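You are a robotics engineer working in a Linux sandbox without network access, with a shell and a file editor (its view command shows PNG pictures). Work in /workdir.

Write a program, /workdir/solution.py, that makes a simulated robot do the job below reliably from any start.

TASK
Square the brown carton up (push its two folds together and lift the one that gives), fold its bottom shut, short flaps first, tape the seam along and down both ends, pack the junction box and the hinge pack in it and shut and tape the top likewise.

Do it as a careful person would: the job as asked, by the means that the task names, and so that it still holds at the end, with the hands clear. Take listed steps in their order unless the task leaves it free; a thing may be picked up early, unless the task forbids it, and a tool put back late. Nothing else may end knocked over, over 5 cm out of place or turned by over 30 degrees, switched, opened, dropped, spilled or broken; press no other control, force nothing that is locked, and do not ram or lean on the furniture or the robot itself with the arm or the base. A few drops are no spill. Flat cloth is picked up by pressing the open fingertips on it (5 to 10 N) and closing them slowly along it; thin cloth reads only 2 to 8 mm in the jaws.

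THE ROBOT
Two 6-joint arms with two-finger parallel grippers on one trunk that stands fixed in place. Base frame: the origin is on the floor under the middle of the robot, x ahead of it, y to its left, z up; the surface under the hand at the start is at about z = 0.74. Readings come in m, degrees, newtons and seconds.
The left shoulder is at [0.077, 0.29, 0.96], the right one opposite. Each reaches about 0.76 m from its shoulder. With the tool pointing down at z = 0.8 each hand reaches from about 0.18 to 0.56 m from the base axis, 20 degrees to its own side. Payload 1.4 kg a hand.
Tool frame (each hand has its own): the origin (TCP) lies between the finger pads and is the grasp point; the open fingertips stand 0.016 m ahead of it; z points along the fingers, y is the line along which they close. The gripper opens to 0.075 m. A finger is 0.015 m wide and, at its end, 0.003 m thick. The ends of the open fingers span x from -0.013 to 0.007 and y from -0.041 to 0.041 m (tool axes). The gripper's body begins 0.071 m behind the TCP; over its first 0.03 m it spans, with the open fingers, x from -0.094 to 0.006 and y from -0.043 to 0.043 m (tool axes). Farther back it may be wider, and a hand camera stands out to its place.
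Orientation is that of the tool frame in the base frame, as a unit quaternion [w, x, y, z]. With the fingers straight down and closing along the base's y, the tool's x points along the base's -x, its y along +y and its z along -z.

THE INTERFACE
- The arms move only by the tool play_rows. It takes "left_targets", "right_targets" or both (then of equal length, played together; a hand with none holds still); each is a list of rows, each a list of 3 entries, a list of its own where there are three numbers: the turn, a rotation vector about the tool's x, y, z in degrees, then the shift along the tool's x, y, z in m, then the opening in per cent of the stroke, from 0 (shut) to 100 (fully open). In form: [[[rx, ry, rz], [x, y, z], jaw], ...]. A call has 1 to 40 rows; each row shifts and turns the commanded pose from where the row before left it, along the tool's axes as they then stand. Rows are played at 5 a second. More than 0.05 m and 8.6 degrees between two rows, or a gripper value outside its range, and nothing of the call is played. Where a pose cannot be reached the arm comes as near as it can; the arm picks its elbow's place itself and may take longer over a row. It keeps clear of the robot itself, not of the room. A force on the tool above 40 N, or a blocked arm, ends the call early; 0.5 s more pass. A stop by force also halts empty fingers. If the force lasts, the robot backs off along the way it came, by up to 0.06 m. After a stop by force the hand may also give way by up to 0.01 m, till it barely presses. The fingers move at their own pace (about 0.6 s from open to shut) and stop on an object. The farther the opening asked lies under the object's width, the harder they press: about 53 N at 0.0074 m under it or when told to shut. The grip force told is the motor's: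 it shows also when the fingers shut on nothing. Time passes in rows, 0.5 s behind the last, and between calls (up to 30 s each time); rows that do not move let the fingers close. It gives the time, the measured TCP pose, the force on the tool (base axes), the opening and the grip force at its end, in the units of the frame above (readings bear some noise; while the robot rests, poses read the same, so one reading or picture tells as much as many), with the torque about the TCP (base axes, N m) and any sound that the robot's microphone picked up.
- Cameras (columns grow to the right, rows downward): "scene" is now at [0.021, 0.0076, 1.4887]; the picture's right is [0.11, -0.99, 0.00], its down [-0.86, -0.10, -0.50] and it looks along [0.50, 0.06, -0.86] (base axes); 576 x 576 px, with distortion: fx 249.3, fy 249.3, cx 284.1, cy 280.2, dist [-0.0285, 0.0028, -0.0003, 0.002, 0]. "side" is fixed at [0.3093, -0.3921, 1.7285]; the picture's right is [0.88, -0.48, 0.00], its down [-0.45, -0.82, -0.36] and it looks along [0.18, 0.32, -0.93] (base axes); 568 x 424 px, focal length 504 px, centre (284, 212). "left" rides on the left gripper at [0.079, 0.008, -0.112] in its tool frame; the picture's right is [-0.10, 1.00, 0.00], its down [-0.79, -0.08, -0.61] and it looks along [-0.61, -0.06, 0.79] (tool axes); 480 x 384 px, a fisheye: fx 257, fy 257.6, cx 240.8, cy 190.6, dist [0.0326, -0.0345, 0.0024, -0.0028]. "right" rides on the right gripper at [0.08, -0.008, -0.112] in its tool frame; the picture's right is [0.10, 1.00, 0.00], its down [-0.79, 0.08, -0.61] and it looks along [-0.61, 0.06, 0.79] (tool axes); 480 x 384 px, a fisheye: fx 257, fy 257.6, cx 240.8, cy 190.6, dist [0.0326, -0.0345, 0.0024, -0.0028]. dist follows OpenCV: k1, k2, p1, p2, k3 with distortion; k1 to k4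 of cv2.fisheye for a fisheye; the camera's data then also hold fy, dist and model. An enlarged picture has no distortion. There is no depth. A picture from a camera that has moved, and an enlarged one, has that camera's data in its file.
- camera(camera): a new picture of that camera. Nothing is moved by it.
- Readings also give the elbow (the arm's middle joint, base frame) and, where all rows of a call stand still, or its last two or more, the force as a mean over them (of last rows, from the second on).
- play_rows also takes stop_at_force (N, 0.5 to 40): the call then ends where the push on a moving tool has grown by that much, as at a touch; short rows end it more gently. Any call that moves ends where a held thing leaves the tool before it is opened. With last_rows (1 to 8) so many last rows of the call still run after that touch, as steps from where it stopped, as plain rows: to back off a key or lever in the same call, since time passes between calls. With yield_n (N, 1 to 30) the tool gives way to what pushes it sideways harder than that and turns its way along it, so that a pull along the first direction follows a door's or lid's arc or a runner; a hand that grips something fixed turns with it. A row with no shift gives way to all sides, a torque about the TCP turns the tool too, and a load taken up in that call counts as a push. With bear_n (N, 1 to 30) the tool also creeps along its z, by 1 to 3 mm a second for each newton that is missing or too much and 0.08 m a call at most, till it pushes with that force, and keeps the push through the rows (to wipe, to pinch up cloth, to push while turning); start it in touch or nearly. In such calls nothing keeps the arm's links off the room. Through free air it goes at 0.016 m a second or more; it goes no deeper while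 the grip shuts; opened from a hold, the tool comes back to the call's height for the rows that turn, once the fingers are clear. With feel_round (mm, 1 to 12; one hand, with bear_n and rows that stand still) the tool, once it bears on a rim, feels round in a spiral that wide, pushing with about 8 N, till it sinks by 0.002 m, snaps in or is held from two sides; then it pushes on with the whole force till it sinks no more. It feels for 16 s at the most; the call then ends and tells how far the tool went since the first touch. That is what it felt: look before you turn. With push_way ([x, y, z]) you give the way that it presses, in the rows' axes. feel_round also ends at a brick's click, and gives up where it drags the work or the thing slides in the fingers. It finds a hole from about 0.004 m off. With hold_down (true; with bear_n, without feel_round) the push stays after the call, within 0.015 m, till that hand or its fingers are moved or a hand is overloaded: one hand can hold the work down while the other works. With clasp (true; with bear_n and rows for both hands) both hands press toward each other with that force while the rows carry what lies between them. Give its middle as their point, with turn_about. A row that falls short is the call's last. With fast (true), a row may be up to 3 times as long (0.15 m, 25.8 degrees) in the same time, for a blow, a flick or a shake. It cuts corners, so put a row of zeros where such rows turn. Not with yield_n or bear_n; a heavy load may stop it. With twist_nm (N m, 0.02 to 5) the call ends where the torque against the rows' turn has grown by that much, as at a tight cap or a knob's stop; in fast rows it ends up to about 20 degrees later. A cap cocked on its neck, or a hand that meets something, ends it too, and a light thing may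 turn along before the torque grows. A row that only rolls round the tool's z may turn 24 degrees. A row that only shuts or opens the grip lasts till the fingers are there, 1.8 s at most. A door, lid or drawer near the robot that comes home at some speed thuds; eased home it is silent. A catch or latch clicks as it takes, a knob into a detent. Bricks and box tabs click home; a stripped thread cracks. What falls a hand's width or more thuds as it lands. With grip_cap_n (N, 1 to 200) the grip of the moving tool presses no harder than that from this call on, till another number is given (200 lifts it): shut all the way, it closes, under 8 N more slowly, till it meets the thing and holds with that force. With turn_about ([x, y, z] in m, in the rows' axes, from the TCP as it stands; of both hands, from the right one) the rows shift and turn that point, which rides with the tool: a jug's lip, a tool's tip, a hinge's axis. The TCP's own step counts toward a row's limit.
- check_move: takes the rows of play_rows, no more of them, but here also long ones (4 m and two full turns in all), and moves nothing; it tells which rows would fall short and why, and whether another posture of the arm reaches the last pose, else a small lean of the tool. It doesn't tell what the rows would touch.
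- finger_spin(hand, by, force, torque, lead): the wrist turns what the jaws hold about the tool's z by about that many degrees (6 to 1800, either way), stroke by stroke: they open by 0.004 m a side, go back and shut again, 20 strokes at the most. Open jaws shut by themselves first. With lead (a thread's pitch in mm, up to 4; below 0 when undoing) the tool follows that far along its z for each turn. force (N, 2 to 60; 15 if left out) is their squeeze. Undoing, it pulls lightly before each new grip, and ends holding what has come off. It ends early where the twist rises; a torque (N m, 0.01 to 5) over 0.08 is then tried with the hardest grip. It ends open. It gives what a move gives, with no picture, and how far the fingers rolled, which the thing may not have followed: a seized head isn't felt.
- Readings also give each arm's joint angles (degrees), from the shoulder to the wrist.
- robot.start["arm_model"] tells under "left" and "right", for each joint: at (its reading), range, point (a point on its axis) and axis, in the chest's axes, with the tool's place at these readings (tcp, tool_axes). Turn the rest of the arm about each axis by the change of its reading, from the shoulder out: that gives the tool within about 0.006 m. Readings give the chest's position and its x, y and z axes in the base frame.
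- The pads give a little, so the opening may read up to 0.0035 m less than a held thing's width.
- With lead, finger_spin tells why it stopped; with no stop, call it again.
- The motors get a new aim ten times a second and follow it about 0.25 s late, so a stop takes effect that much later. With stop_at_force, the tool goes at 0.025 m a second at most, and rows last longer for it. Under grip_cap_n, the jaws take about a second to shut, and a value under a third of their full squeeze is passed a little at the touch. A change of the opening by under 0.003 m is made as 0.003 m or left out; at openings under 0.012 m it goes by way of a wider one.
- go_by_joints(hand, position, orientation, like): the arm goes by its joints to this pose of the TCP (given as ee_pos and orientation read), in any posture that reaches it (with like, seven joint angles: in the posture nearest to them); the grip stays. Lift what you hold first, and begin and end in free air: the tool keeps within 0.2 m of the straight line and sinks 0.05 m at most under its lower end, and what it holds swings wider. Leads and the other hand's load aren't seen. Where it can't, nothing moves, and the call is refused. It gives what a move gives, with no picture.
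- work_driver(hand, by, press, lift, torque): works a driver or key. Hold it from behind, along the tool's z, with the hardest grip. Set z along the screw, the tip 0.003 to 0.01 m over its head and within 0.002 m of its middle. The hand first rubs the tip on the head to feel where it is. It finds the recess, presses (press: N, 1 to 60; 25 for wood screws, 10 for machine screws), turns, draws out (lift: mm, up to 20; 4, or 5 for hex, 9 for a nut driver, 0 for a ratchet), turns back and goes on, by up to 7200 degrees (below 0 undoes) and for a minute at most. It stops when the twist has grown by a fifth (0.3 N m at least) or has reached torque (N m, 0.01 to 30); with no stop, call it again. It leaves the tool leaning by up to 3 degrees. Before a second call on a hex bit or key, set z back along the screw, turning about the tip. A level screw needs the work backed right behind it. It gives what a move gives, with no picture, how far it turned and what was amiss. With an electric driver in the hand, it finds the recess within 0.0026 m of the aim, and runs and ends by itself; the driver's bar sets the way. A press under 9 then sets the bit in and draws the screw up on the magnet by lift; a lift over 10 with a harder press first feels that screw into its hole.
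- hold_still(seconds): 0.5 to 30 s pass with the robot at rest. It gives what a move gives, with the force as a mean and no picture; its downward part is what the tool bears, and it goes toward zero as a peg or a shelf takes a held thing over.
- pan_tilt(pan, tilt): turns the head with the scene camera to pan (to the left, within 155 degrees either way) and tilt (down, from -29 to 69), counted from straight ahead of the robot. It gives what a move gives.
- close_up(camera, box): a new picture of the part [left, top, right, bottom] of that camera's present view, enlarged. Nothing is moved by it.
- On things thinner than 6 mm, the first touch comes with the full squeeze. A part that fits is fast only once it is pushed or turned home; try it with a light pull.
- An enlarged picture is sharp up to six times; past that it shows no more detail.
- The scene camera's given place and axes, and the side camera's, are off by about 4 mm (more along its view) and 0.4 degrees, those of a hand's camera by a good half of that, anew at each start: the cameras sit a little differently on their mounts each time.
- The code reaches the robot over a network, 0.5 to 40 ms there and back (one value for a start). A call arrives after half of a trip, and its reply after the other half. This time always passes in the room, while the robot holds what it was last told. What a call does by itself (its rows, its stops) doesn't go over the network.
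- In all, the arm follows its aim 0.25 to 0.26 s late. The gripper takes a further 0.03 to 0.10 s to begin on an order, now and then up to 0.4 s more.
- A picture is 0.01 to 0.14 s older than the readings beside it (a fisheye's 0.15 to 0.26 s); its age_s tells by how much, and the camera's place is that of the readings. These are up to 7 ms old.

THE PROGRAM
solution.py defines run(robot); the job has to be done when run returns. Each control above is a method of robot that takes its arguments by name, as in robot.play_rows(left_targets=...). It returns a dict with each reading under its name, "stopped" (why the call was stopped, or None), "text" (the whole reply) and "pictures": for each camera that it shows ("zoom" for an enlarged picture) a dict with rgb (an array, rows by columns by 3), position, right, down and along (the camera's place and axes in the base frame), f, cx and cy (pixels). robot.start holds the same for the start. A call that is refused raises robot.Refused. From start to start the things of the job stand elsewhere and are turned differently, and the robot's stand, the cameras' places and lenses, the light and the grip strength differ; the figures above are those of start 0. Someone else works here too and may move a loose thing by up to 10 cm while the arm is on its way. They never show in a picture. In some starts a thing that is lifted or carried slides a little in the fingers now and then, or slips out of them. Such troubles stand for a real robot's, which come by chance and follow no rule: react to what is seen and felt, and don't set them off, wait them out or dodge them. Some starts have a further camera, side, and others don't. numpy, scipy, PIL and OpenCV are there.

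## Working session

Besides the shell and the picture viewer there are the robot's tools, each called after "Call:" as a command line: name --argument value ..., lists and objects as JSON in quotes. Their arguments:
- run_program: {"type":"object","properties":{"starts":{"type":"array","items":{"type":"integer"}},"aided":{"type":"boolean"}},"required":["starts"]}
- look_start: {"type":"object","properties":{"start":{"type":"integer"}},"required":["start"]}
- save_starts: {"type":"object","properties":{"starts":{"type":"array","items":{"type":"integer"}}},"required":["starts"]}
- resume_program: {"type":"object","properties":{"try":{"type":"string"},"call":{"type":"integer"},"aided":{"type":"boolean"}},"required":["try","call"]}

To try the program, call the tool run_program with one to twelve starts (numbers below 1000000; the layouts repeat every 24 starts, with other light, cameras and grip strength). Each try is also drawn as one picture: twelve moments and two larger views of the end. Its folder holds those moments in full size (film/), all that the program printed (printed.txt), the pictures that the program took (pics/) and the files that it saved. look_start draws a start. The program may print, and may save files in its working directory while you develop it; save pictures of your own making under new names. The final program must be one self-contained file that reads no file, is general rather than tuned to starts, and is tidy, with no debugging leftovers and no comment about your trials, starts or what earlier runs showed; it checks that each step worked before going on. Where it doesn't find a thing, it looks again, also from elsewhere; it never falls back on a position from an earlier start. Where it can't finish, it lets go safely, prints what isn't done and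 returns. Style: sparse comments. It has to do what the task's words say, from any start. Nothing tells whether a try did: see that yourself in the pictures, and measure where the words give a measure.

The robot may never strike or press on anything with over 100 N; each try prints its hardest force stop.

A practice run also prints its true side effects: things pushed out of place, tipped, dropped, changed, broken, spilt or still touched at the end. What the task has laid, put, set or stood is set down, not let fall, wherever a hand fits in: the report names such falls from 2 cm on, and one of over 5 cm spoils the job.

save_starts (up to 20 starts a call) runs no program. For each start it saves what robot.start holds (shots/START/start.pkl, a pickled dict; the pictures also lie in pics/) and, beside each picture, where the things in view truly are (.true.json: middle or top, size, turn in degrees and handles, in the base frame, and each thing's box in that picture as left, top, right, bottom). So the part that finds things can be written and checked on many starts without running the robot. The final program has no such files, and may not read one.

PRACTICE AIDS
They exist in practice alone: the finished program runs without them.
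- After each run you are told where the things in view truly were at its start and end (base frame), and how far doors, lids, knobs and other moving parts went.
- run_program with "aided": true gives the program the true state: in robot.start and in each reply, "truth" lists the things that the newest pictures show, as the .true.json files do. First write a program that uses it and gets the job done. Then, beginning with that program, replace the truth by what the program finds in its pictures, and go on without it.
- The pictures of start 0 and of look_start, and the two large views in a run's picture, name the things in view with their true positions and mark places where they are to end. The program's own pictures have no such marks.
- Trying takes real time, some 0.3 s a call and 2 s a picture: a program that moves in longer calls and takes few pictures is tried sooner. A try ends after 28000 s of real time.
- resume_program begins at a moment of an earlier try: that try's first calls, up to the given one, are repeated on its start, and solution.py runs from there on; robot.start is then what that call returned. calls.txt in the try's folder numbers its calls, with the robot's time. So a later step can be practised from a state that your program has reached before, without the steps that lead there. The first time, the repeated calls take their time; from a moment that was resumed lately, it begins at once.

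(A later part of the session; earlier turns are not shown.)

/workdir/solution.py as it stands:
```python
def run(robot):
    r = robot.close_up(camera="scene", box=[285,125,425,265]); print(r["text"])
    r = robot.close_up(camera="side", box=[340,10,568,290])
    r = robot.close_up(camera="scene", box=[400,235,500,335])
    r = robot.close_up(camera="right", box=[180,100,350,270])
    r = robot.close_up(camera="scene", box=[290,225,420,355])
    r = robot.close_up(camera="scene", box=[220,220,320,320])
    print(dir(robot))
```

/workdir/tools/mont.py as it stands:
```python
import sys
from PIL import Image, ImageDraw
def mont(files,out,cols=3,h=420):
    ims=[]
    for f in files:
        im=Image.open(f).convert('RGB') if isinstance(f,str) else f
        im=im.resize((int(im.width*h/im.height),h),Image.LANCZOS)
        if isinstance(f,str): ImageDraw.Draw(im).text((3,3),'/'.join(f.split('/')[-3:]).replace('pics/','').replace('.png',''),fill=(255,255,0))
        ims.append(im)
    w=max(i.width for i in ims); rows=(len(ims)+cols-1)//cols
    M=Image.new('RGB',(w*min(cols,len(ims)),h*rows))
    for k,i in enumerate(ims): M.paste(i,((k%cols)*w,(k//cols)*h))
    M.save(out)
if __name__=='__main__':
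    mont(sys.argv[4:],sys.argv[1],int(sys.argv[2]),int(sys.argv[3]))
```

View /workdir/v/a.png

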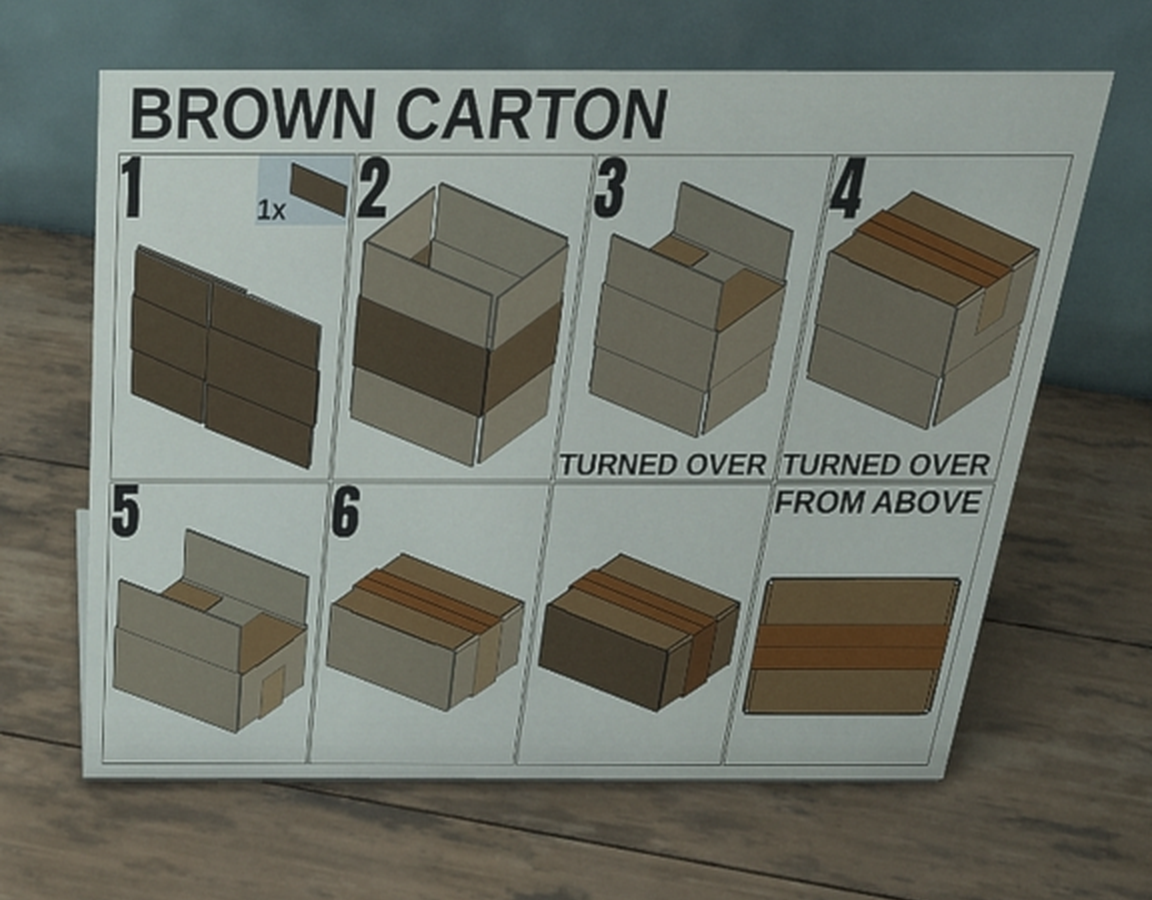

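View /workdir/v/b.png

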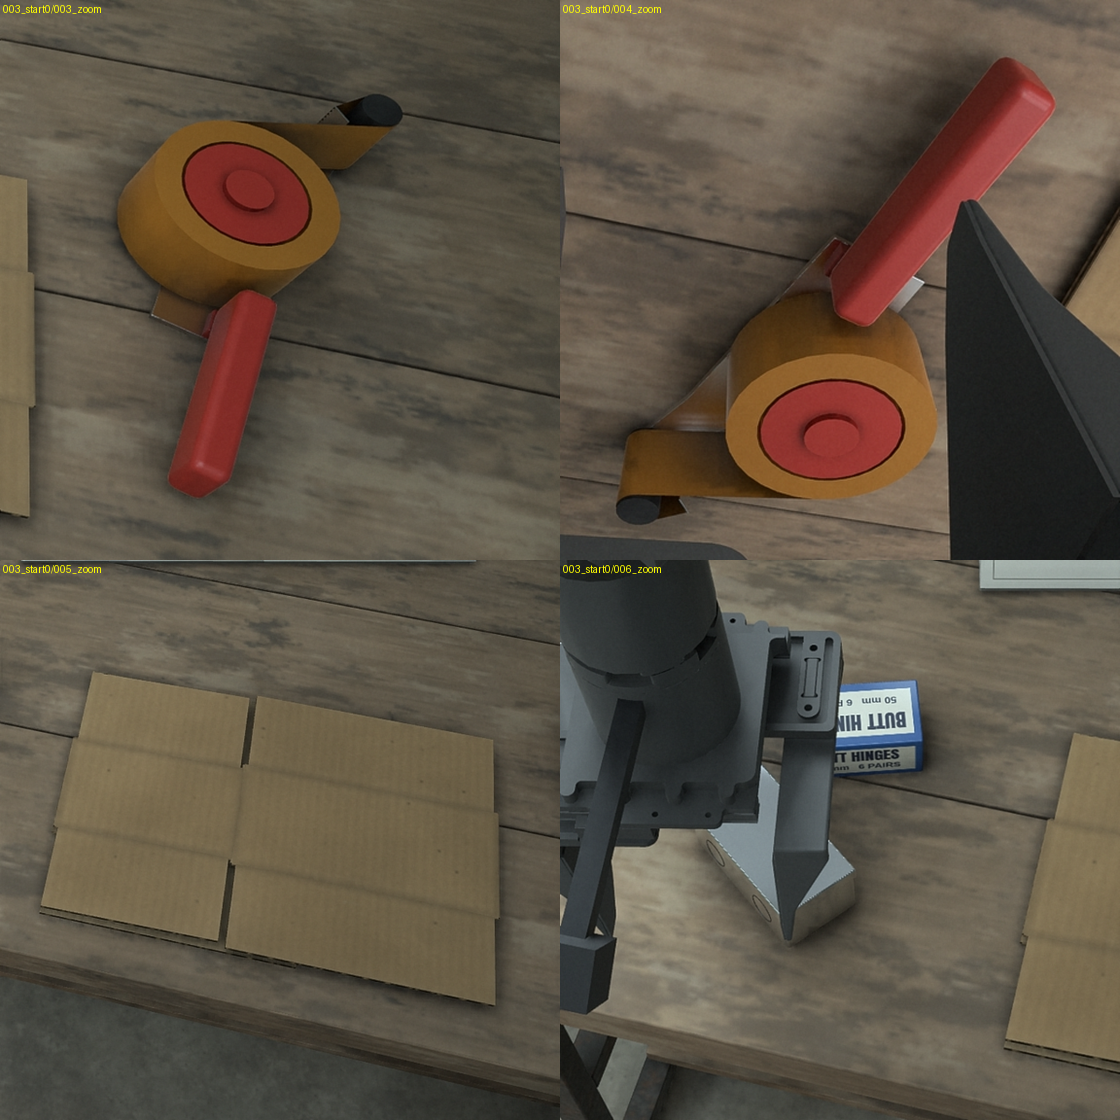

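```bash
cd /workdir && python3 - <<'EOF'
import importlib
for m in ['numpy','scipy','cv2','PIL','matplotlib','mujoco','torch','sklearn','skimage','numba']:
    try:
        x=importlib.import_module(m); print(m,getattr(x,'__version__',''))
    except Exception as e: print(m,'NO')
import pickle
from PIL import Image, ImageDraw
import sys; sys.path.insert(0,'tools')
from mont import mont
for half in (0,1):
    ims=[]
    for i in range(12*half,12*half+12):
        s=pickle.load(open(f'shots/{i}/start.pkl','rb'))
        im=Image.fromarray(s['pictures']['scene']['rgb']).crop((60,90,576,450))
        ImageDraw.Draw(im).text((3,3),str(i),fill=(255,255,0)); ims.append(im)
    mont(ims,f'v/lay{half}.png',3,360)
EOF
which gcc g++ cc
```

```text
numpy 2.3.5
scipy 1.16.1
cv2 4.12.0
PIL 12.3.0
matplotlib NO
mujoco 3.10.0
torch NO
sklearn NO
skimage NO
numba NOwhich: no gcc in (/usr/local/sbin:/usr/local/bin:/usr/sbin:/usr/bin:/sbin:/bin)
which: no g++ in (/usr/local/sbin:/usr/local/bin:/usr/sbin:/usr/bin:/sbin:/bin)
which: no cc in (/usr/local/sbin:/usr/local/bin:/usr/sbin:/usr/bin:/sbin:/bin)
```

View /workdir/v/lay0.png

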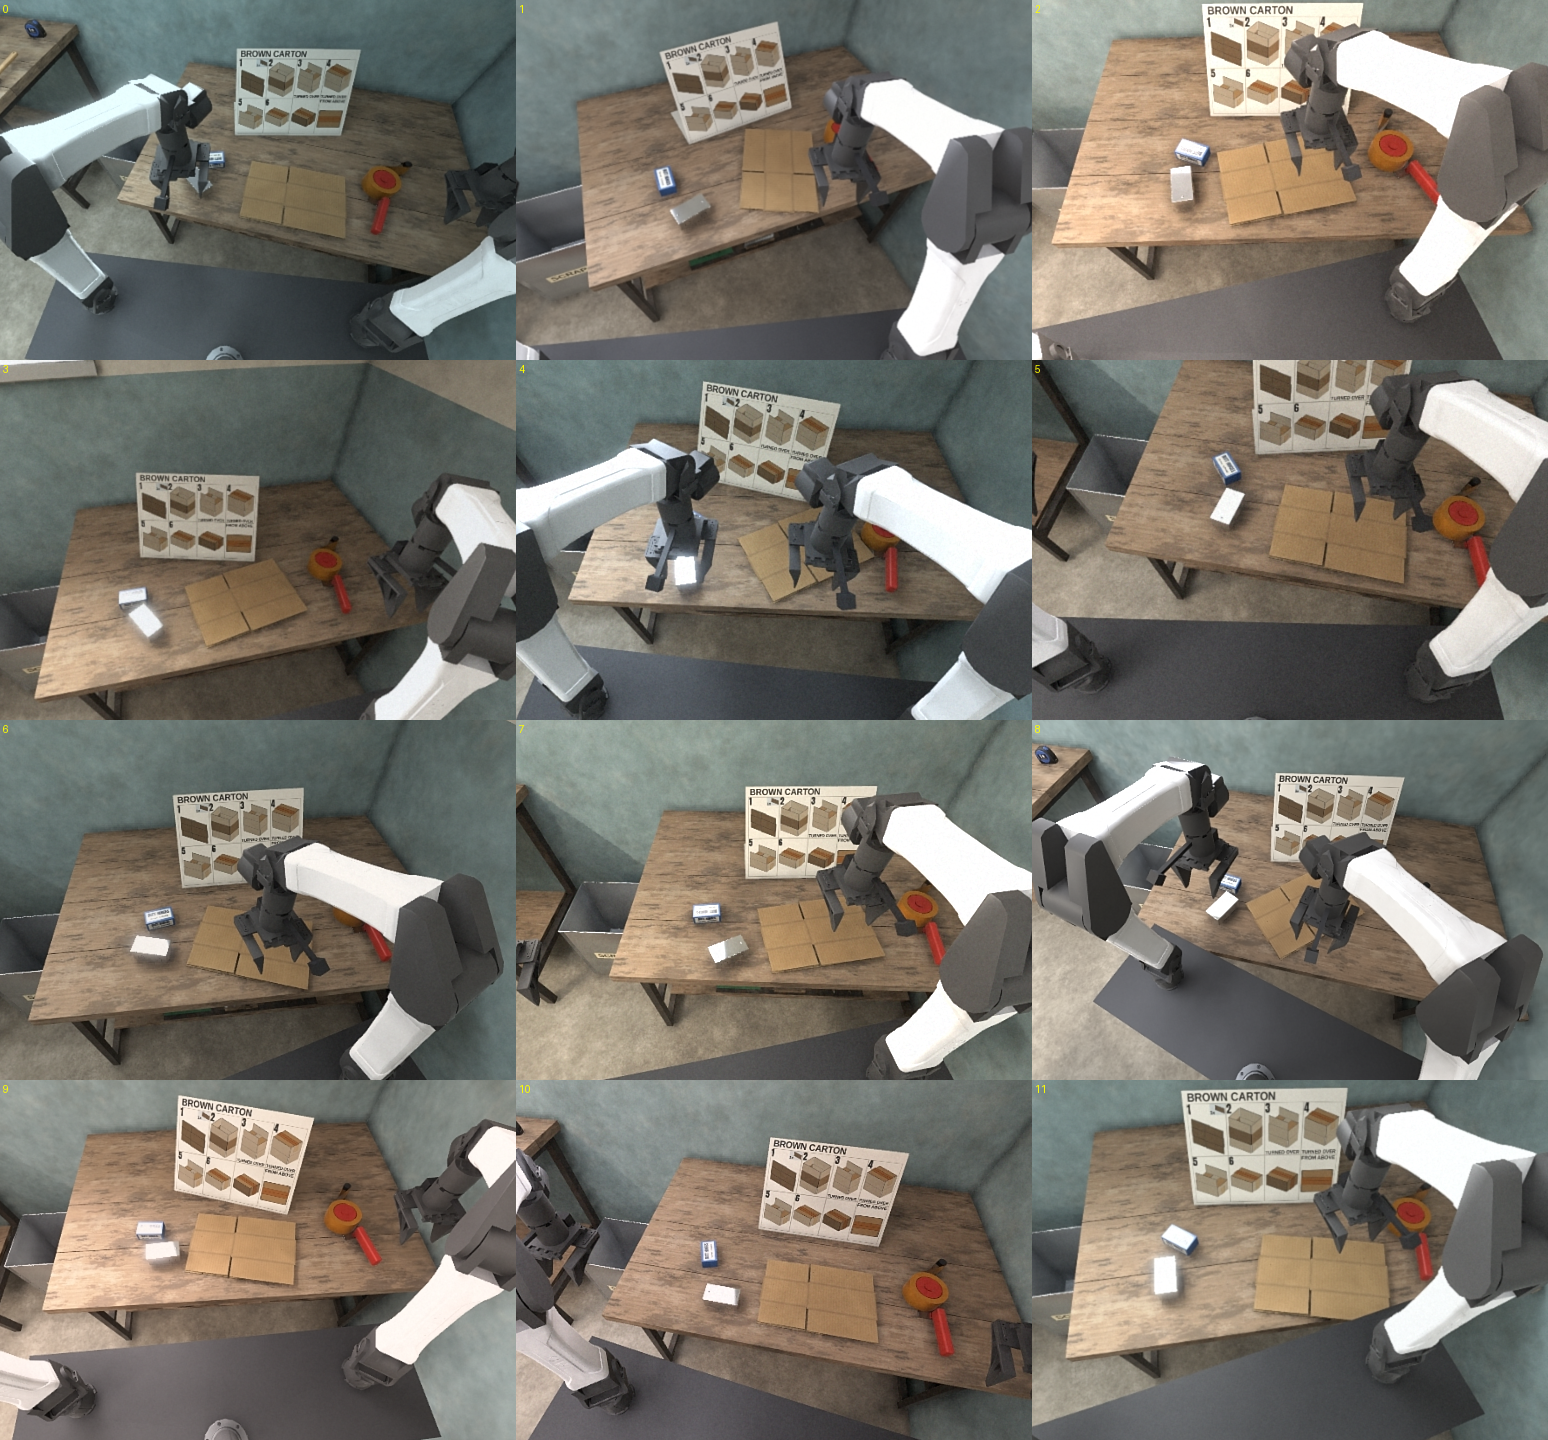

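View /workdir/v/lay1.png

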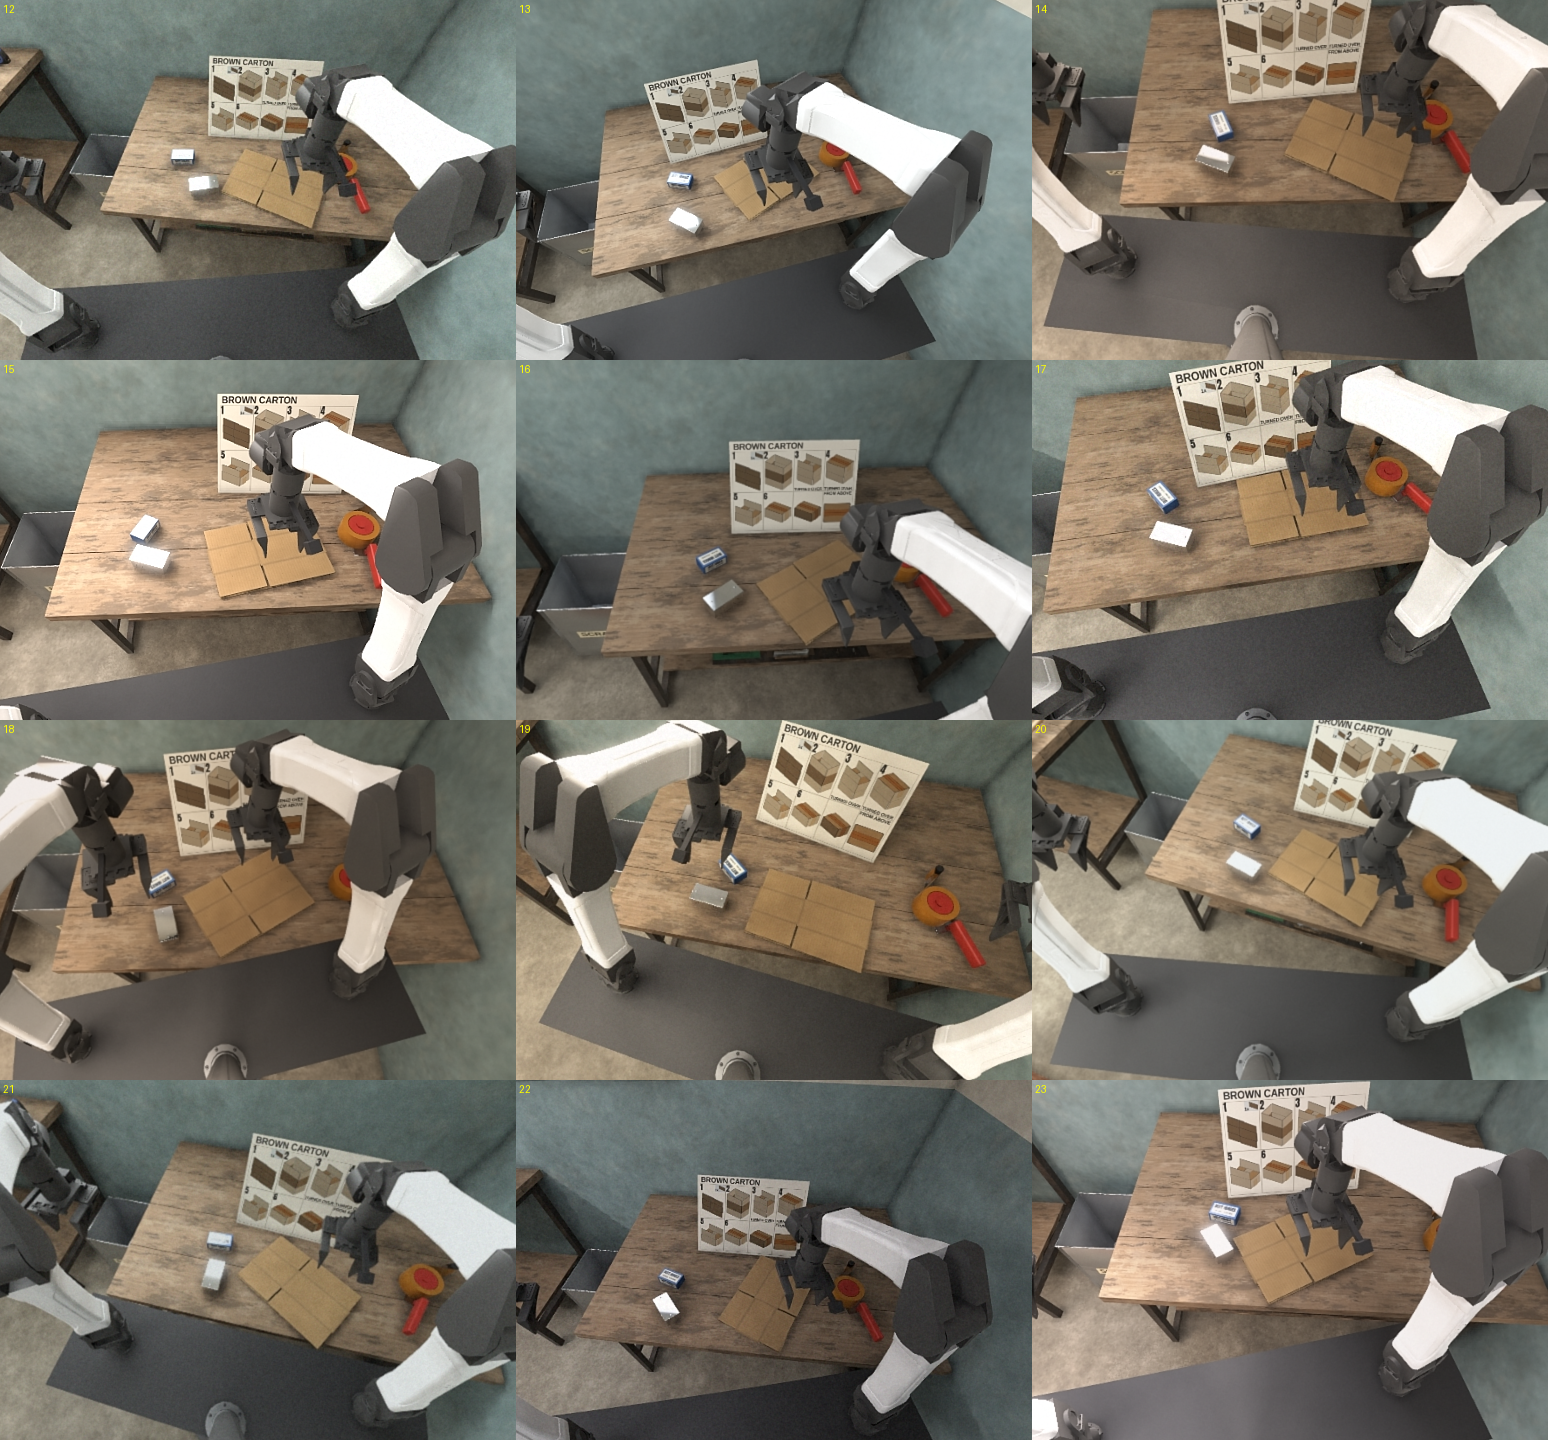

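```bash
cd /workdir && python3 - <<'EOF'
import pickle, numpy as np
from scipy.spatial.transform import Rotation as Rot
np.set_printoptions(precision=4,suppress=True,linewidth=160)
for i in (0,1,8):
  s=pickle.load(open(f'shots/{i}/start.pkl','rb'))
  for h in ('left','right'):
    m=s['arm_model'][h]
    q0=np.radians([0,0,0,90,0,90,0]); at=np.radians(m['at'])
    T=np.eye(4); pts=[];axs=[]
    for k in range(7):
        if k==2: continue
        a=np.array(m['axis'][k]);p=np.array(m['point'][k])
        pts.append(T[:3,:3]@p+T[:3,3]);axs.append(T[:3,:3]@a)
        R=Rot.from_rotvec(a*(q0[k]-at[k])).as_matrix()
        D=np.eye(4);D[:3,:3]=R;D[:3,3]=p-R@p;T=T@D
    print(i,h);print(np.c_[pts,axs]);print(T[:3,:3]@m['tcp']+T[:3,3], (T[:3,:3]@np.array(m['tool_axes']).T).T.ravel())
for i in range(24):
  s=pickle.load(open(f'shots/{i}/start.pkl','rb'))
  p=s['pictures']['scene'];q=s['pictures']['side']
  print(i,p['position'],p['f'],p['dist'],p['rgb'].shape,q['position'],q['f'],s['pictures']['left']['f'])
EOF
```

```text
0 left
[[ 0.06    0.3    -0.0409  0.      0.     -1.    ]
 [ 0.08    0.2999  0.     -0.      1.      0.    ]
 [ 0.08    0.3     0.264  -0.      1.     -0.    ]
 [ 0.325   0.3     0.324  -0.      1.      0.    ]
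 [ 0.399   0.3     0.3635 -0.     -0.      1.    ]
 [ 0.4343  0.3     0.324  -1.     -0.      0.    ]]
[0.5653 0.3    0.28  ] [-0.      0.0001 -1.      0.0001  1.      0.0001  1.      0.     -0.    ]
0 right
[[ 0.06   -0.3    -0.0409  0.      0.      1.    ]
 [ 0.08   -0.3     0.     -0.0001  1.      0.    ]
 [ 0.08   -0.3     0.264  -0.0001  1.     -0.    ]
 [ 0.325  -0.2999  0.324  -0.0001  1.     -0.    ]
 [ 0.3991 -0.3     0.3635  0.0001  0.     -1.0001]
 [ 0.4343 -0.3     0.324   1.     -0.      0.    ]]
[ 0.5654 -0.3     0.28  ] [ 0.     -0.0001 -1.      0.      1.     -0.      1.     -0.      0.    ]
1 left
[[ 0.06    0.3    -0.0409  0.      0.     -1.    ]
 [ 0.08    0.3    -0.      0.      1.      0.    ]
 [ 0.08    0.2999  0.264   0.      1.     -0.    ]
 [ 0.325   0.2999  0.324   0.      1.     -0.    ]
 [ 0.3991  0.2999  0.3635  0.0001 -0.      1.    ]
 [ 0.4343  0.3     0.324  -1.      0.      0.0001]]
[0.5653 0.3    0.28  ] [-0.0001 -0.     -1.      0.0001  1.     -0.      1.     -0.     -0.0001]
1 right
[[ 0.06   -0.3    -0.0409  0.      0.      1.    ]
 [ 0.08   -0.3     0.     -0.      1.      0.    ]
 [ 0.08   -0.3     0.264  -0.      1.     -0.    ]
 [ 0.325  -0.2999  0.324  -0.      1.     -0.    ]
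 [ 0.399  -0.3     0.3635  0.      0.     -1.    ]
 [ 0.4343 -0.2999  0.324   1.      0.      0.    ]]
[ 0.5654 -0.3     0.28  ] [ 0.0001 -0.0001 -1.      0.      1.     -0.0001  1.      0.      0.    ]
8 left
[[ 0.06    0.3    -0.0409  0.      0.     -1.    ]
 [ 0.08    0.3     0.      0.      1.      0.    ]
 [ 0.08    0.2999  0.264   0.      1.     -0.    ]
 [ 0.325   0.3     0.324   0.      1.     -0.    ]
 [ 0.3989  0.3     0.3635 -0.0001  0.      1.    ]
 [ 0.4343  0.3     0.3241 -1.     -0.     -0.    ]]
[0.5653 0.2999 0.28  ] [ 0.     -0.0001 -1.      0.      1.     -0.0001  1.      0.      0.    ]
8 right
[[ 0.06   -0.3    -0.0409  0.      0.      1.    ]
 [ 0.08   -0.2999  0.      0.0001  1.      0.    ]
 [ 0.08   -0.3     0.264   0.0001  1.      0.    ]
 [ 0.325  -0.3     0.324   0.0001  1.      0.    ]
 [ 0.399  -0.3001  0.3635  0.0001 -0.     -1.    ]
 [ 0.4343 -0.3     0.324   1.     -0.0001  0.    ]]
[ 0.5653 -0.3001  0.28  ] [ 0.0001 -0.     -1.      0.0001  1.     -0.0001  1.     -0.0001  0.    ]
0 [0.021  0.0076 1.4887] 249.3 [-0.0285  0.0028 -0.0003  0.002   0.    ] (576, 576, 3) [ 0.3093 -0.3921  1.7285] 504.2 257.0
1 [ 0.0277 -0.0075  1.4962] 303.5 [-0.0285  0.0028 -0.0003  0.002   0.    ] (576, 576, 3) [0.6213 0.0199 1.8599] 303.1 257.0
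2 [ 0.019  -0.0144  1.4878] 317.8 [-0.0285  0.0028 -0.0003  0.002   0.    ] (576, 576, 3) [0.2417 0.2389 1.7935] 385.6 257.0
3 [ 0.0337 -0.0163  1.5066] 283.1 [-0.0285  0.0028 -0.0003  0.002   0.    ] (576, 576, 3) [0.177  0.0359 1.8487] 413.5 257.0
4 [0.0244 0.0066 1.4921] 296.5 [-0.0285  0.0028 -0.0003  0.002   0.    ] (576, 576, 3) [0.3565 0.1725 1.7834] 582.5 257.0
5 [0.016  0.0014 1.4836] 322.5 [-0.0285  0.0028 -0.0003  0.002   0.    ] (576, 576, 3) [0.2083 0.149  1.7874] 500.3 257.0
6 [ 0.0281 -0.0272  1.503 ] 311.6 [-0.0285  0.0028 -0.0003  0.002   0.    ] (576, 576, 3) [0.362  0.2108 1.8279] 577.8 257.0
7 [ 0.0281 -0.0142  1.4981] 297.6 [-0.0285  0.0028 -0.0003  0.002   0.    ] (576, 576, 3) [0.1964 0.0554 1.8124] 471.4 257.0
8 [0.0138 0.0309 1.4886] 252.0 [-0.0285  0.0028 -0.0003  0.002   0.    ] (576, 576, 3) [0.2216 0.1041 1.7564] 463.7 257.0
9 [ 0.0183 -0.0061  1.4858] 273.1 [-0.0285  0.0028 -0.0003  0.002   0.    ] (576, 576, 3) [0.2284 0.2142 1.854 ] 565.2 257.0
10 [0.0239 0.0209 1.4948] 280.9 [-0.0285  0.0028 -0.0003  0.002   0.    ] (576, 576, 3) [0.2685 0.107  1.8683] 471.1 257.0
11 [ 0.016  -0.0209  1.4867] 324.7 [-0.0285  0.0028 -0.0003  0.002   0.    ] (576, 576, 3) [0.2867 0.2962 1.7787] 582.5 257.0
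12 [ 0.0236 -0.005   1.4912] 242.2 [-0.0285  0.0028 -0.0003  0.002   0.    ] (576, 576, 3) [0.2681 0.0054 1.8254] 453.3 257.0
13 [ 0.0221 -0.0178  1.4919] 246.2 [-0.0285  0.0028 -0.0003  0.002   0.    ] (576, 576, 3) [0.1599 0.2061 1.7788] 575.3 257.0
14 [0.0102 0.0041 1.479 ] 280.0 [-0.0285  0.0028 -0.0003  0.002   0.    ] (576, 576, 3) [0.1115 0.1851 1.799 ] 562.0 257.0
15 [ 0.024  -0.0123  1.4926] 295.1 [-0.0285  0.0028 -0.0003  0.002   0.    ] (576, 576, 3) [0.147  0.1892 1.8039] 461.4 257.0
16 [ 0.0334 -0.0148  1.5057] 317.9 [-0.0285  0.0028 -0.0003  0.002   0.    ] (576, 576, 3) [0.2188 0.3167 2.143 ] 582.5 257.0
17 [ 0.0151 -0.0101  1.4835] 304.1 [-0.0285  0.0028 -0.0003  0.002   0.    ] (576, 576, 3) [0.4021 0.2203 1.8106] 582.5 257.0
18 [ 0.0151 -0.0133  1.4802] 272.1 [-0.0285  0.0028 -0.0003  0.002   0.    ] (576, 576, 3) [0.5118 0.1726 1.6589] 510.5 257.0
19 [0.013  0.0176 1.4831] 276.6 [-0.0285  0.0028 -0.0003  0.002   0.    ] (576, 576, 3) [ 0.4391 -0.2746  1.8197] 533.1 257.0
20 [0.0153 0.0047 1.4831] 265.3 [-0.0285  0.0028 -0.0003  0.002   0.    ] (576, 576, 3) [0.4013 0.371  1.7911] 582.5 257.0
21 [0.0159 0.0162 1.4852] 242.7 [-0.0285  0.0028 -0.0003  0.002   0.    ] (576, 576, 3) [0.1684 0.1376 1.7884] 530.2 257.0
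22 [ 0.0295 -0.0104  1.499 ] 243.8 [-0.0285  0.0028 -0.0003  0.002   0.    ] (576, 576, 3) [0.2686 0.0117 1.8046] 391.5 257.0
23 [ 0.0182 -0.0127  1.4867] 305.7 [-0.0285  0.0028 -0.0003  0.002   0.    ] (576, 576, 3) [0.1896 0.1848 1.7753] 363.6 257.0
```

```bash
cd /workdir && mkdir -p src exp && cat > src/kin.py <<'EOF'
import numpy as np
import cv2
from scipy.spatial.transform import Rotation
from scipy.optimize import least_squares

X, Y, Z = np.eye(3)
BASE = {"left": np.array([0.06, 0.3, 0.96]), "right": np.array([0.06, -0.3, 0.96])}
UPPER, FORE, FORE_BEND, WRIST = 0.264, np.hypot(0.245, 0.06), np.arctan2(0.06, 0.245), 0.074
TCP = np.array([0.044, 0.0, 0.1663])
LOW = np.radians([-148, -88, -88, -88, -88, -118])
HIGH = np.radians([148, 118, 85, 88, 88, 118])
FLANGE = np.array([[0.0, 0, 1], [0, 1, 0], [-1, 0, 0]])


def vec(*a):
    return np.array(a, float)


def unit(v):
    v = np.asarray(v, float)
    return v / np.linalg.norm(v)


def expm(w):
    return cv2.Rodrigues(np.asarray(w, float))[0]


def logm(R):
    return Rotation.from_matrix(R).as_rotvec()


def rot(axis, deg):
    return expm(unit(axis) * np.radians(deg))


def pose(p=(0, 0, 0), R=None):
    T = np.eye(4)
    T[:3, 3] = p
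    if R is not None:
        T[:3, :3] = R
    return T


def inv(T):
    return pose(-T[:3, :3].T @ T[:3, 3], T[:3, :3].T)


def at(T, p):
    return np.asarray(p, float) @ T[:3, :3].T + T[:3, 3]


def shifted(T, d):
    return pose(T[:3, 3] + d, T[:3, :3])


def blend(A, B, t):
    R = A[:3, :3] @ expm(t * logm(A[:3, :3].T @ B[:3, :3]))
    return pose(A[:3, 3] + t * (B[:3, 3] - A[:3, 3]), R)


def frame(z, y):
    z = unit(z)
    x = unit(np.cross(y, z))
    return np.column_stack([x, np.cross(z, x), z])


def wrap(deg, period=360):
    return (deg + period / 2) % period - period / 2


def chain(side, q):
    """Joint origins, joint axes and the tool pose at joint angles q."""
    R = expm(Z * q[0])
    p = BASE[side]
    points, axes = [p], [Z]
    for step, axis, angle in (((0.02, 0, 0), Y, q[1]), ((0, 0, UPPER), Y, q[2]), ((0.245, 0, 0.06), Y, q[3]),
                              ((WRIST, 0, 0), -Z, q[4]), ((0, 0, 0), X, q[5])):
        p = p + R @ step
        points.append(p)
        axes.append(R @ axis)
        R = R @ expm(axis * angle)
    R = R @ FLANGE
    return np.array(points), np.array(axes), pose(p + R @ TCP, R)


def fk(side, q):
    return chain(side, q)[2]


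def ik(side, T):
    """Elbow-up joint angles for a tool pose, and their least distance from a limit in degrees."""
    w = T[:3, 3] - T[:3, :3] @ TCP - BASE[side]
    yaw = np.arctan2(w[1], w[0])
    R = expm(-Z * yaw) @ T[:3, :3] @ FLANGE.T
    pitch = np.arctan2(-R[2, 0], R[0, 0])
    if pitch < -np.pi / 2:
        pitch += 2 * np.pi
    swing = -np.arcsin(np.clip(R[1, 0], -1, 1))
    roll = np.arctan2(-R[1, 2], R[1, 1])
    r = np.hypot(w[0], w[1]) - 0.02 - WRIST * np.cos(pitch)
    h = w[2] + WRIST * np.sin(pitch)
    d = np.hypot(r, h)
    elbow = np.arccos(np.clip((d * d - UPPER ** 2 - FORE ** 2) / (2 * UPPER * FORE), -1, 1))
    q2 = np.arctan2(r, h) - np.arctan2(FORE * np.sin(elbow), UPPER + FORE * np.cos(elbow))
    q3 = elbow + FORE_BEND - np.pi / 2
    q = np.array([yaw, q2, q3, pitch - q2 - q3, swing, roll])
    stretch = (UPPER + FORE - 0.004 - d) * 500
    return q, min(np.degrees(np.minimum(q - LOW, HIGH - q)).min(), stretch)
EOF
cat > exp/e1.py <<'EOF'

import pickle, time
def rd(r,s):
    w,x,y,z=r[s+"_orientation"]
    return pose(r[s+"_ee_pos"],Rotation.from_quat([x,y,z,w]).as_matrix())
def rows(A,B,jaw,n):
    out=[];P=A
    for i in range(n):
        N=blend(A,B,(i+1)/n); D=inv(P)@N; P=N
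        out.append([np.degrees(logm(D[:3,:3])).tolist(),D[:3,3].tolist(),jaw])
    return out
def run(robot):
    np.set_printoptions(precision=4,suppress=True,linewidth=160)
    C=rd(robot.start,"right")
    def show(tag,r,C):
        M=rd(r,"right")
        print(tag,r["clock"],"dp",(M[:3,3]-C[:3,3])*1000,"dr",np.degrees(logm(M[:3,:3]@C[:3,:3].T)),"dq",np.degrees(ik("right",M)[0]-ik("right",C)[0]),"F",r["right_force"],r["right_torque"],r["stopped"])
    z=[[[0,0,0],[0,0,0],100]]*3
    t=time.time()
    r=robot.play_rows(right_targets=z); print(r["text"]); print({k:v for k,v in r.items() if k not in("text","pictures","truth")}, r["pictures"].keys(), len(r.get("truth",[])), time.time()-t)
    for i in range(2):
        r=robot.play_rows(right_targets=z); show("zero",r,C)
    for d in ([0,0.2,0],[0,0,-0.1],[0.15,0,0],[0,0,0.1],[-0.15,0,0],[0,-0.2,0]):
        N=shifted(C,d); t=time.time(); r=robot.play_rows(right_targets=rows(C,N,100,10)); C=N; show(str(d),r,C); print(time.time()-t)
        r=robot.play_rows(right_targets=z); show("zero",r,C)
    print(r["text"])
    for i in range(8):
        N=shifted(C,[0,0.001,0]); r=robot.play_rows(right_targets=rows(C,N,100,1)); C=N; show("1mm",r,C)
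    N=pose(C[:3,3]+[0.1,0.1,0],rot([1,-1,1],50)@C[:3,:3]); r=robot.play_rows(right_targets=rows(C,N,100,7)); C=N; show("rot",r,C)
    r=robot.hold_still(seconds=2); show("hold",r,C)
    print(np.degrees(ik("right",rd(r,"right"))[0]), r["right_joint angles"])
    r=robot.check_move(right_targets=[[[0,0,0],[0,0,0.6],100]]); print(r)
    N=pose([0.36,-0.62,0.85],frame(-Z,Y)); q=Rotation.from_matrix(N[:3,:3]).as_quat()
    r=robot.go_by_joints(hand="right",position=N[:3,3].tolist(),orientation=[q[3],q[0],q[1],q[2]]); C=N; show("gbj",r,C); print(r["text"])
    r=robot.play_rows(right_targets=z); show("zero",r,C)
    N=shifted(C,[0,0,-0.12]); r=robot.play_rows(right_targets=rows(C,N,0,24),stop_at_force=6); C=N; show("touch",r,C); print(r["text"])
    C=rd(r,"right")
    N=shifted(C,[0,0,0.1]); r=robot.play_rows(right_targets=rows(C,N,0,10)); C=N; show("up",r,C)
    t=time.time();r=robot.camera(camera="scene"); print(time.time()-t,r.keys(), r["text"])
EOF
cat src/kin.py exp/e1.py > solution.py
```

```text
(no output)
```

Call:
run_program --starts '[0]' --aided true

```text
start 0: the program ran to its end; ended at 45 s after 31 calls; force stops 0; side effects: none; picture: runs/004_start0/film.png
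truly, at the start (base frame, m): junction box middle [0.461, 0.146, 0.761], turned 44.0 degrees; brown carton inside top [0.42, -0.111, 0.813], turned -97.0 degrees; hinge pack middle [0.564, 0.109, 0.757], turned 101.0 degrees; red tape gun middle [0.483, -0.47, 0.769], turned -24.0 degrees; brown carton left bottom flap middle [0.386, -0.077, 0.748], turned to 0.0 degrees (shut 90.0, open 0.0); brown carton right bottom flap middle [0.361, -0.275, 0.744], turned to -0.0 degrees (shut 90.0, open 0.0); brown carton front bottom flap middle [0.378, -0.106, 0.741], turned to 0.0 degrees (shut 90.0, open 0.0); brown carton right wall middle [0.438, -0.285, 0.744], turned to 2.0 degrees (shut 90.0, open 0.0); brown carton left wall middle [0.463, -0.086, 0.748], turned to 2.0 degrees (shut 90.0, open 0.0); brown carton back bottom flap middle [0.361, -0.245, 0.75], turned to 0.0 degrees (shut 90.0, open 0.0); brown carton back wall middle [0.442, -0.255, 0.75], turned to 178.0 degrees (shut 90.0, open 0.0); brown carton back top flap middle [0.522, -0.265, 0.75], turned to 0.0 degrees (shut 90.0, open 0.0); brown carton left top flap middle [0.54, -0.096, 0.748], turned to 0.0 degrees (shut 90.0, open 0.0); brown carton front top flap middle [0.54, -0.126, 0.741], turned to 0.0 degrees (shut 90.0, open 0.0)
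truly, at the end (base frame, m): junction box middle [0.461, 0.146, 0.761], turned 44.0 degrees; brown carton inside top [0.42, -0.111, 0.813], turned -97.0 degrees; hinge pack middle [0.564, 0.109, 0.757], turned 101.0 degrees; red tape gun middle [0.483, -0.47, 0.769], turned -24.0 degrees; brown carton left bottom flap middle [0.386, -0.077, 0.748], turned to 0.0 degrees (shut 90.0, open 0.0); brown carton front bottom flap middle [0.378, -0.106, 0.741], turned to 0.0 degrees (shut 90.0, open 0.0); brown carton right wall middle [0.438, -0.285, 0.744], turned to 2.0 degrees (shut 90.0, open 0.0); brown carton right bottom flap middle [0.361, -0.275, 0.744], turned to -0.0 degrees (shut 90.0, open 0.0); brown carton left wall middle [0.463, -0.086, 0.748], turned to 2.0 degrees (shut 90.0, open 0.0); brown carton right top flap middle [0.515, -0.295, 0.744], turned to -0.0 degrees (shut 90.0, open 0.0); brown carton back wall middle [0.442, -0.255, 0.75], turned to 178.0 degrees (shut 90.0, open 0.0); brown carton back bottom flap middle [0.361, -0.245, 0.75], turned to 0.0 degrees (shut 90.0, open 0.0); brown carton back top flap middle [0.522, -0.265, 0.75], turned to 0.0 degrees (shut 90.0, open 0.0); brown carton left top flap middle [0.54, -0.096, 0.748], turned to 0.0 degrees (shut 90.0, open 0.0); brown carton front top flap middle [0.54, -0.126, 0.741], turned to 0.0 degrees (shut 90.0, open 0.0)
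truly, parts that move: brown carton left bottom flap turns from 90 (shut) to 0 (open) degrees: 0 at the start, 0 to 0 on the way, 0 at the end; brown carton right bottom flap turns from 90 (shut) to 0 (open) degrees: -0 at the start, -0 to -0 on the way, -0 at the end; brown carton front bottom flap turns from 90 (shut) to 0 (open) degrees: 0 at the start, 0 to 0 on the way, 0 at the end; brown carton right wall turns from 90 (shut) to 0 (open) degrees: 2 at the start, 2 to 2 on the way, 2 at the end; brown carton left wall turns from 90 (shut) to 0 (open) degrees: 2 at the start, 2 to 2 on the way, 2 at the end; brown carton back bottom flap turns from 90 (shut) to 0 (open) degrees: 0 at the start, 0 to 0 on the way, 0 at the end; brown carton back wall turns from 90 (shut) to 0 (open) degrees: 178 at the start, 178 to 178 on the way, 178 at the end; brown carton back top flap turns from 90 (shut) to 0 (open) degrees: 0 at the start, 0 to 0 on the way, 0 at the end
[-0.6663  0.0471  1.1092  0.6688 -3.3465 -2.0961] F [-4.0, 2.3, -2.0] [0.03, -0.01, 0.02] None
clock: 36.2
left_ee_pos: [0.3037, 0.14, 0.9744]
left_orientation: [0.003, 0.006, 1.0, 0.004]
left_force: [-0.2, -0.3, -1.0]
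left_torque: [0.01, 0.0, 0.0]
left_opening: 0.0749
left_finger_force: 0.0
left_joint angles: [29.4, 12.5, 0.0, 91.9, 75.6, 90.5, 28.7]
left_elbow: [0.1269, 0.2621, 1.218]
right_ee_pos: [0.3569, -0.6122, 0.8444]
right_orientation: [0.009, -0.012, 0.999, 0.032]
right_force: [-4.0, 2.3, -2.0]
right_torque: [0.03, -0.01, 0.02]
right_opening: 0.0749
right_finger_force: 0.1
right_joint angles: [-43.6, 49.5, 0.0, 64.9, 67.4, 86.6, -45.0]
right_elbow: [0.2199, -0.4521, 1.131]
chest position: [0.0, -0.0002, 0.9601]
chest axes: [[1.0, -0.0001, 0.0], [0.0001, 1.0, 0.0001], [0.0, -0.0001, 1.0]]
head pan, tilt: [6.4, 59.8]
zero 37.4 dp [-3.6  2.4 -1.9] dr [1.0313 0.3438 0.1146] dq [-0.2616  0.0143  0.4818  0.4609 -0.5156 -0.3805] F [-2.5, 1.7, -0.6] [0.03, 0.0, 0.05] None
touch 42.9 dp [ 2.8 -5.1 27.9] dr [-0.8021 -0.9167  0.2292] dq [-0.2203 -3.212  -0.8433  2.838  -0.0442 -0.449 ] F [1.2, 1.0, 3.2] [0.0, 0.04, -0.01] stopped in row 24 (right hand): the force on the tool changed by as much as was asked; the commanded pose now lies on the row's line, as far along as the tool got
clock: 42.9
left_ee_pos: [0.3037, 0.1401, 0.9744]
left_orientation: [0.003, 0.006, 1.0, 0.004]
left_force: [0.5, 0.5, 0.0]
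left_torque: [-0.01, 0.04, 0.02]
left_opening: 0.0749
left_finger_force: 0.1
left_joint angles: [29.4, 12.5, 0.0, 91.9, 75.6, 90.5, 28.7]
left_elbow: [0.1269, 0.2621, 1.218]
right_ee_pos: [0.3628, -0.6251, 0.7579]
right_orientation: [0.008, -0.002, 1.0, -0.007]
right_force: [1.2, 1.0, 3.2]
right_torque: [0.0, 0.04, -0.01]
right_opening: 0.0
right_finger_force: 41.0
right_joint angles: [-43.1, 56.9, 0.0, 71.6, 50.3, 90.0, -43.4]
right_elbow: [0.2359, -0.465, 1.1039]
right joints allow a turn about the tool's z of: [170.0, -70.0]
chest position: [0.0, 0.0, 0.9601]
chest axes: [[1.0, 0.0, 0.0], [0.0, 1.0, -0.0001], [0.0, 0.0001, 1.0]]
head pan, tilt: [6.4, 59.8]
stopped in row 24 (right hand): the force on the tool changed by as much as was asked; the commanded pose now lies on the row's line, as far along as the tool got
up 45.4 dp [ -2.    3.  -16.9] dr [1.1434 1.2628 0.0003] dq [ 0.1098  1.8354  0.7683 -0.9005  0.0285  0.1093] F [-0.3, -0.6, -0.9] [-0.02, -0.02, -0.03] None
0.5689749717712402 dict_keys(['stopped', 'text', 'taken', 'truth', 'pictures']) taken
```

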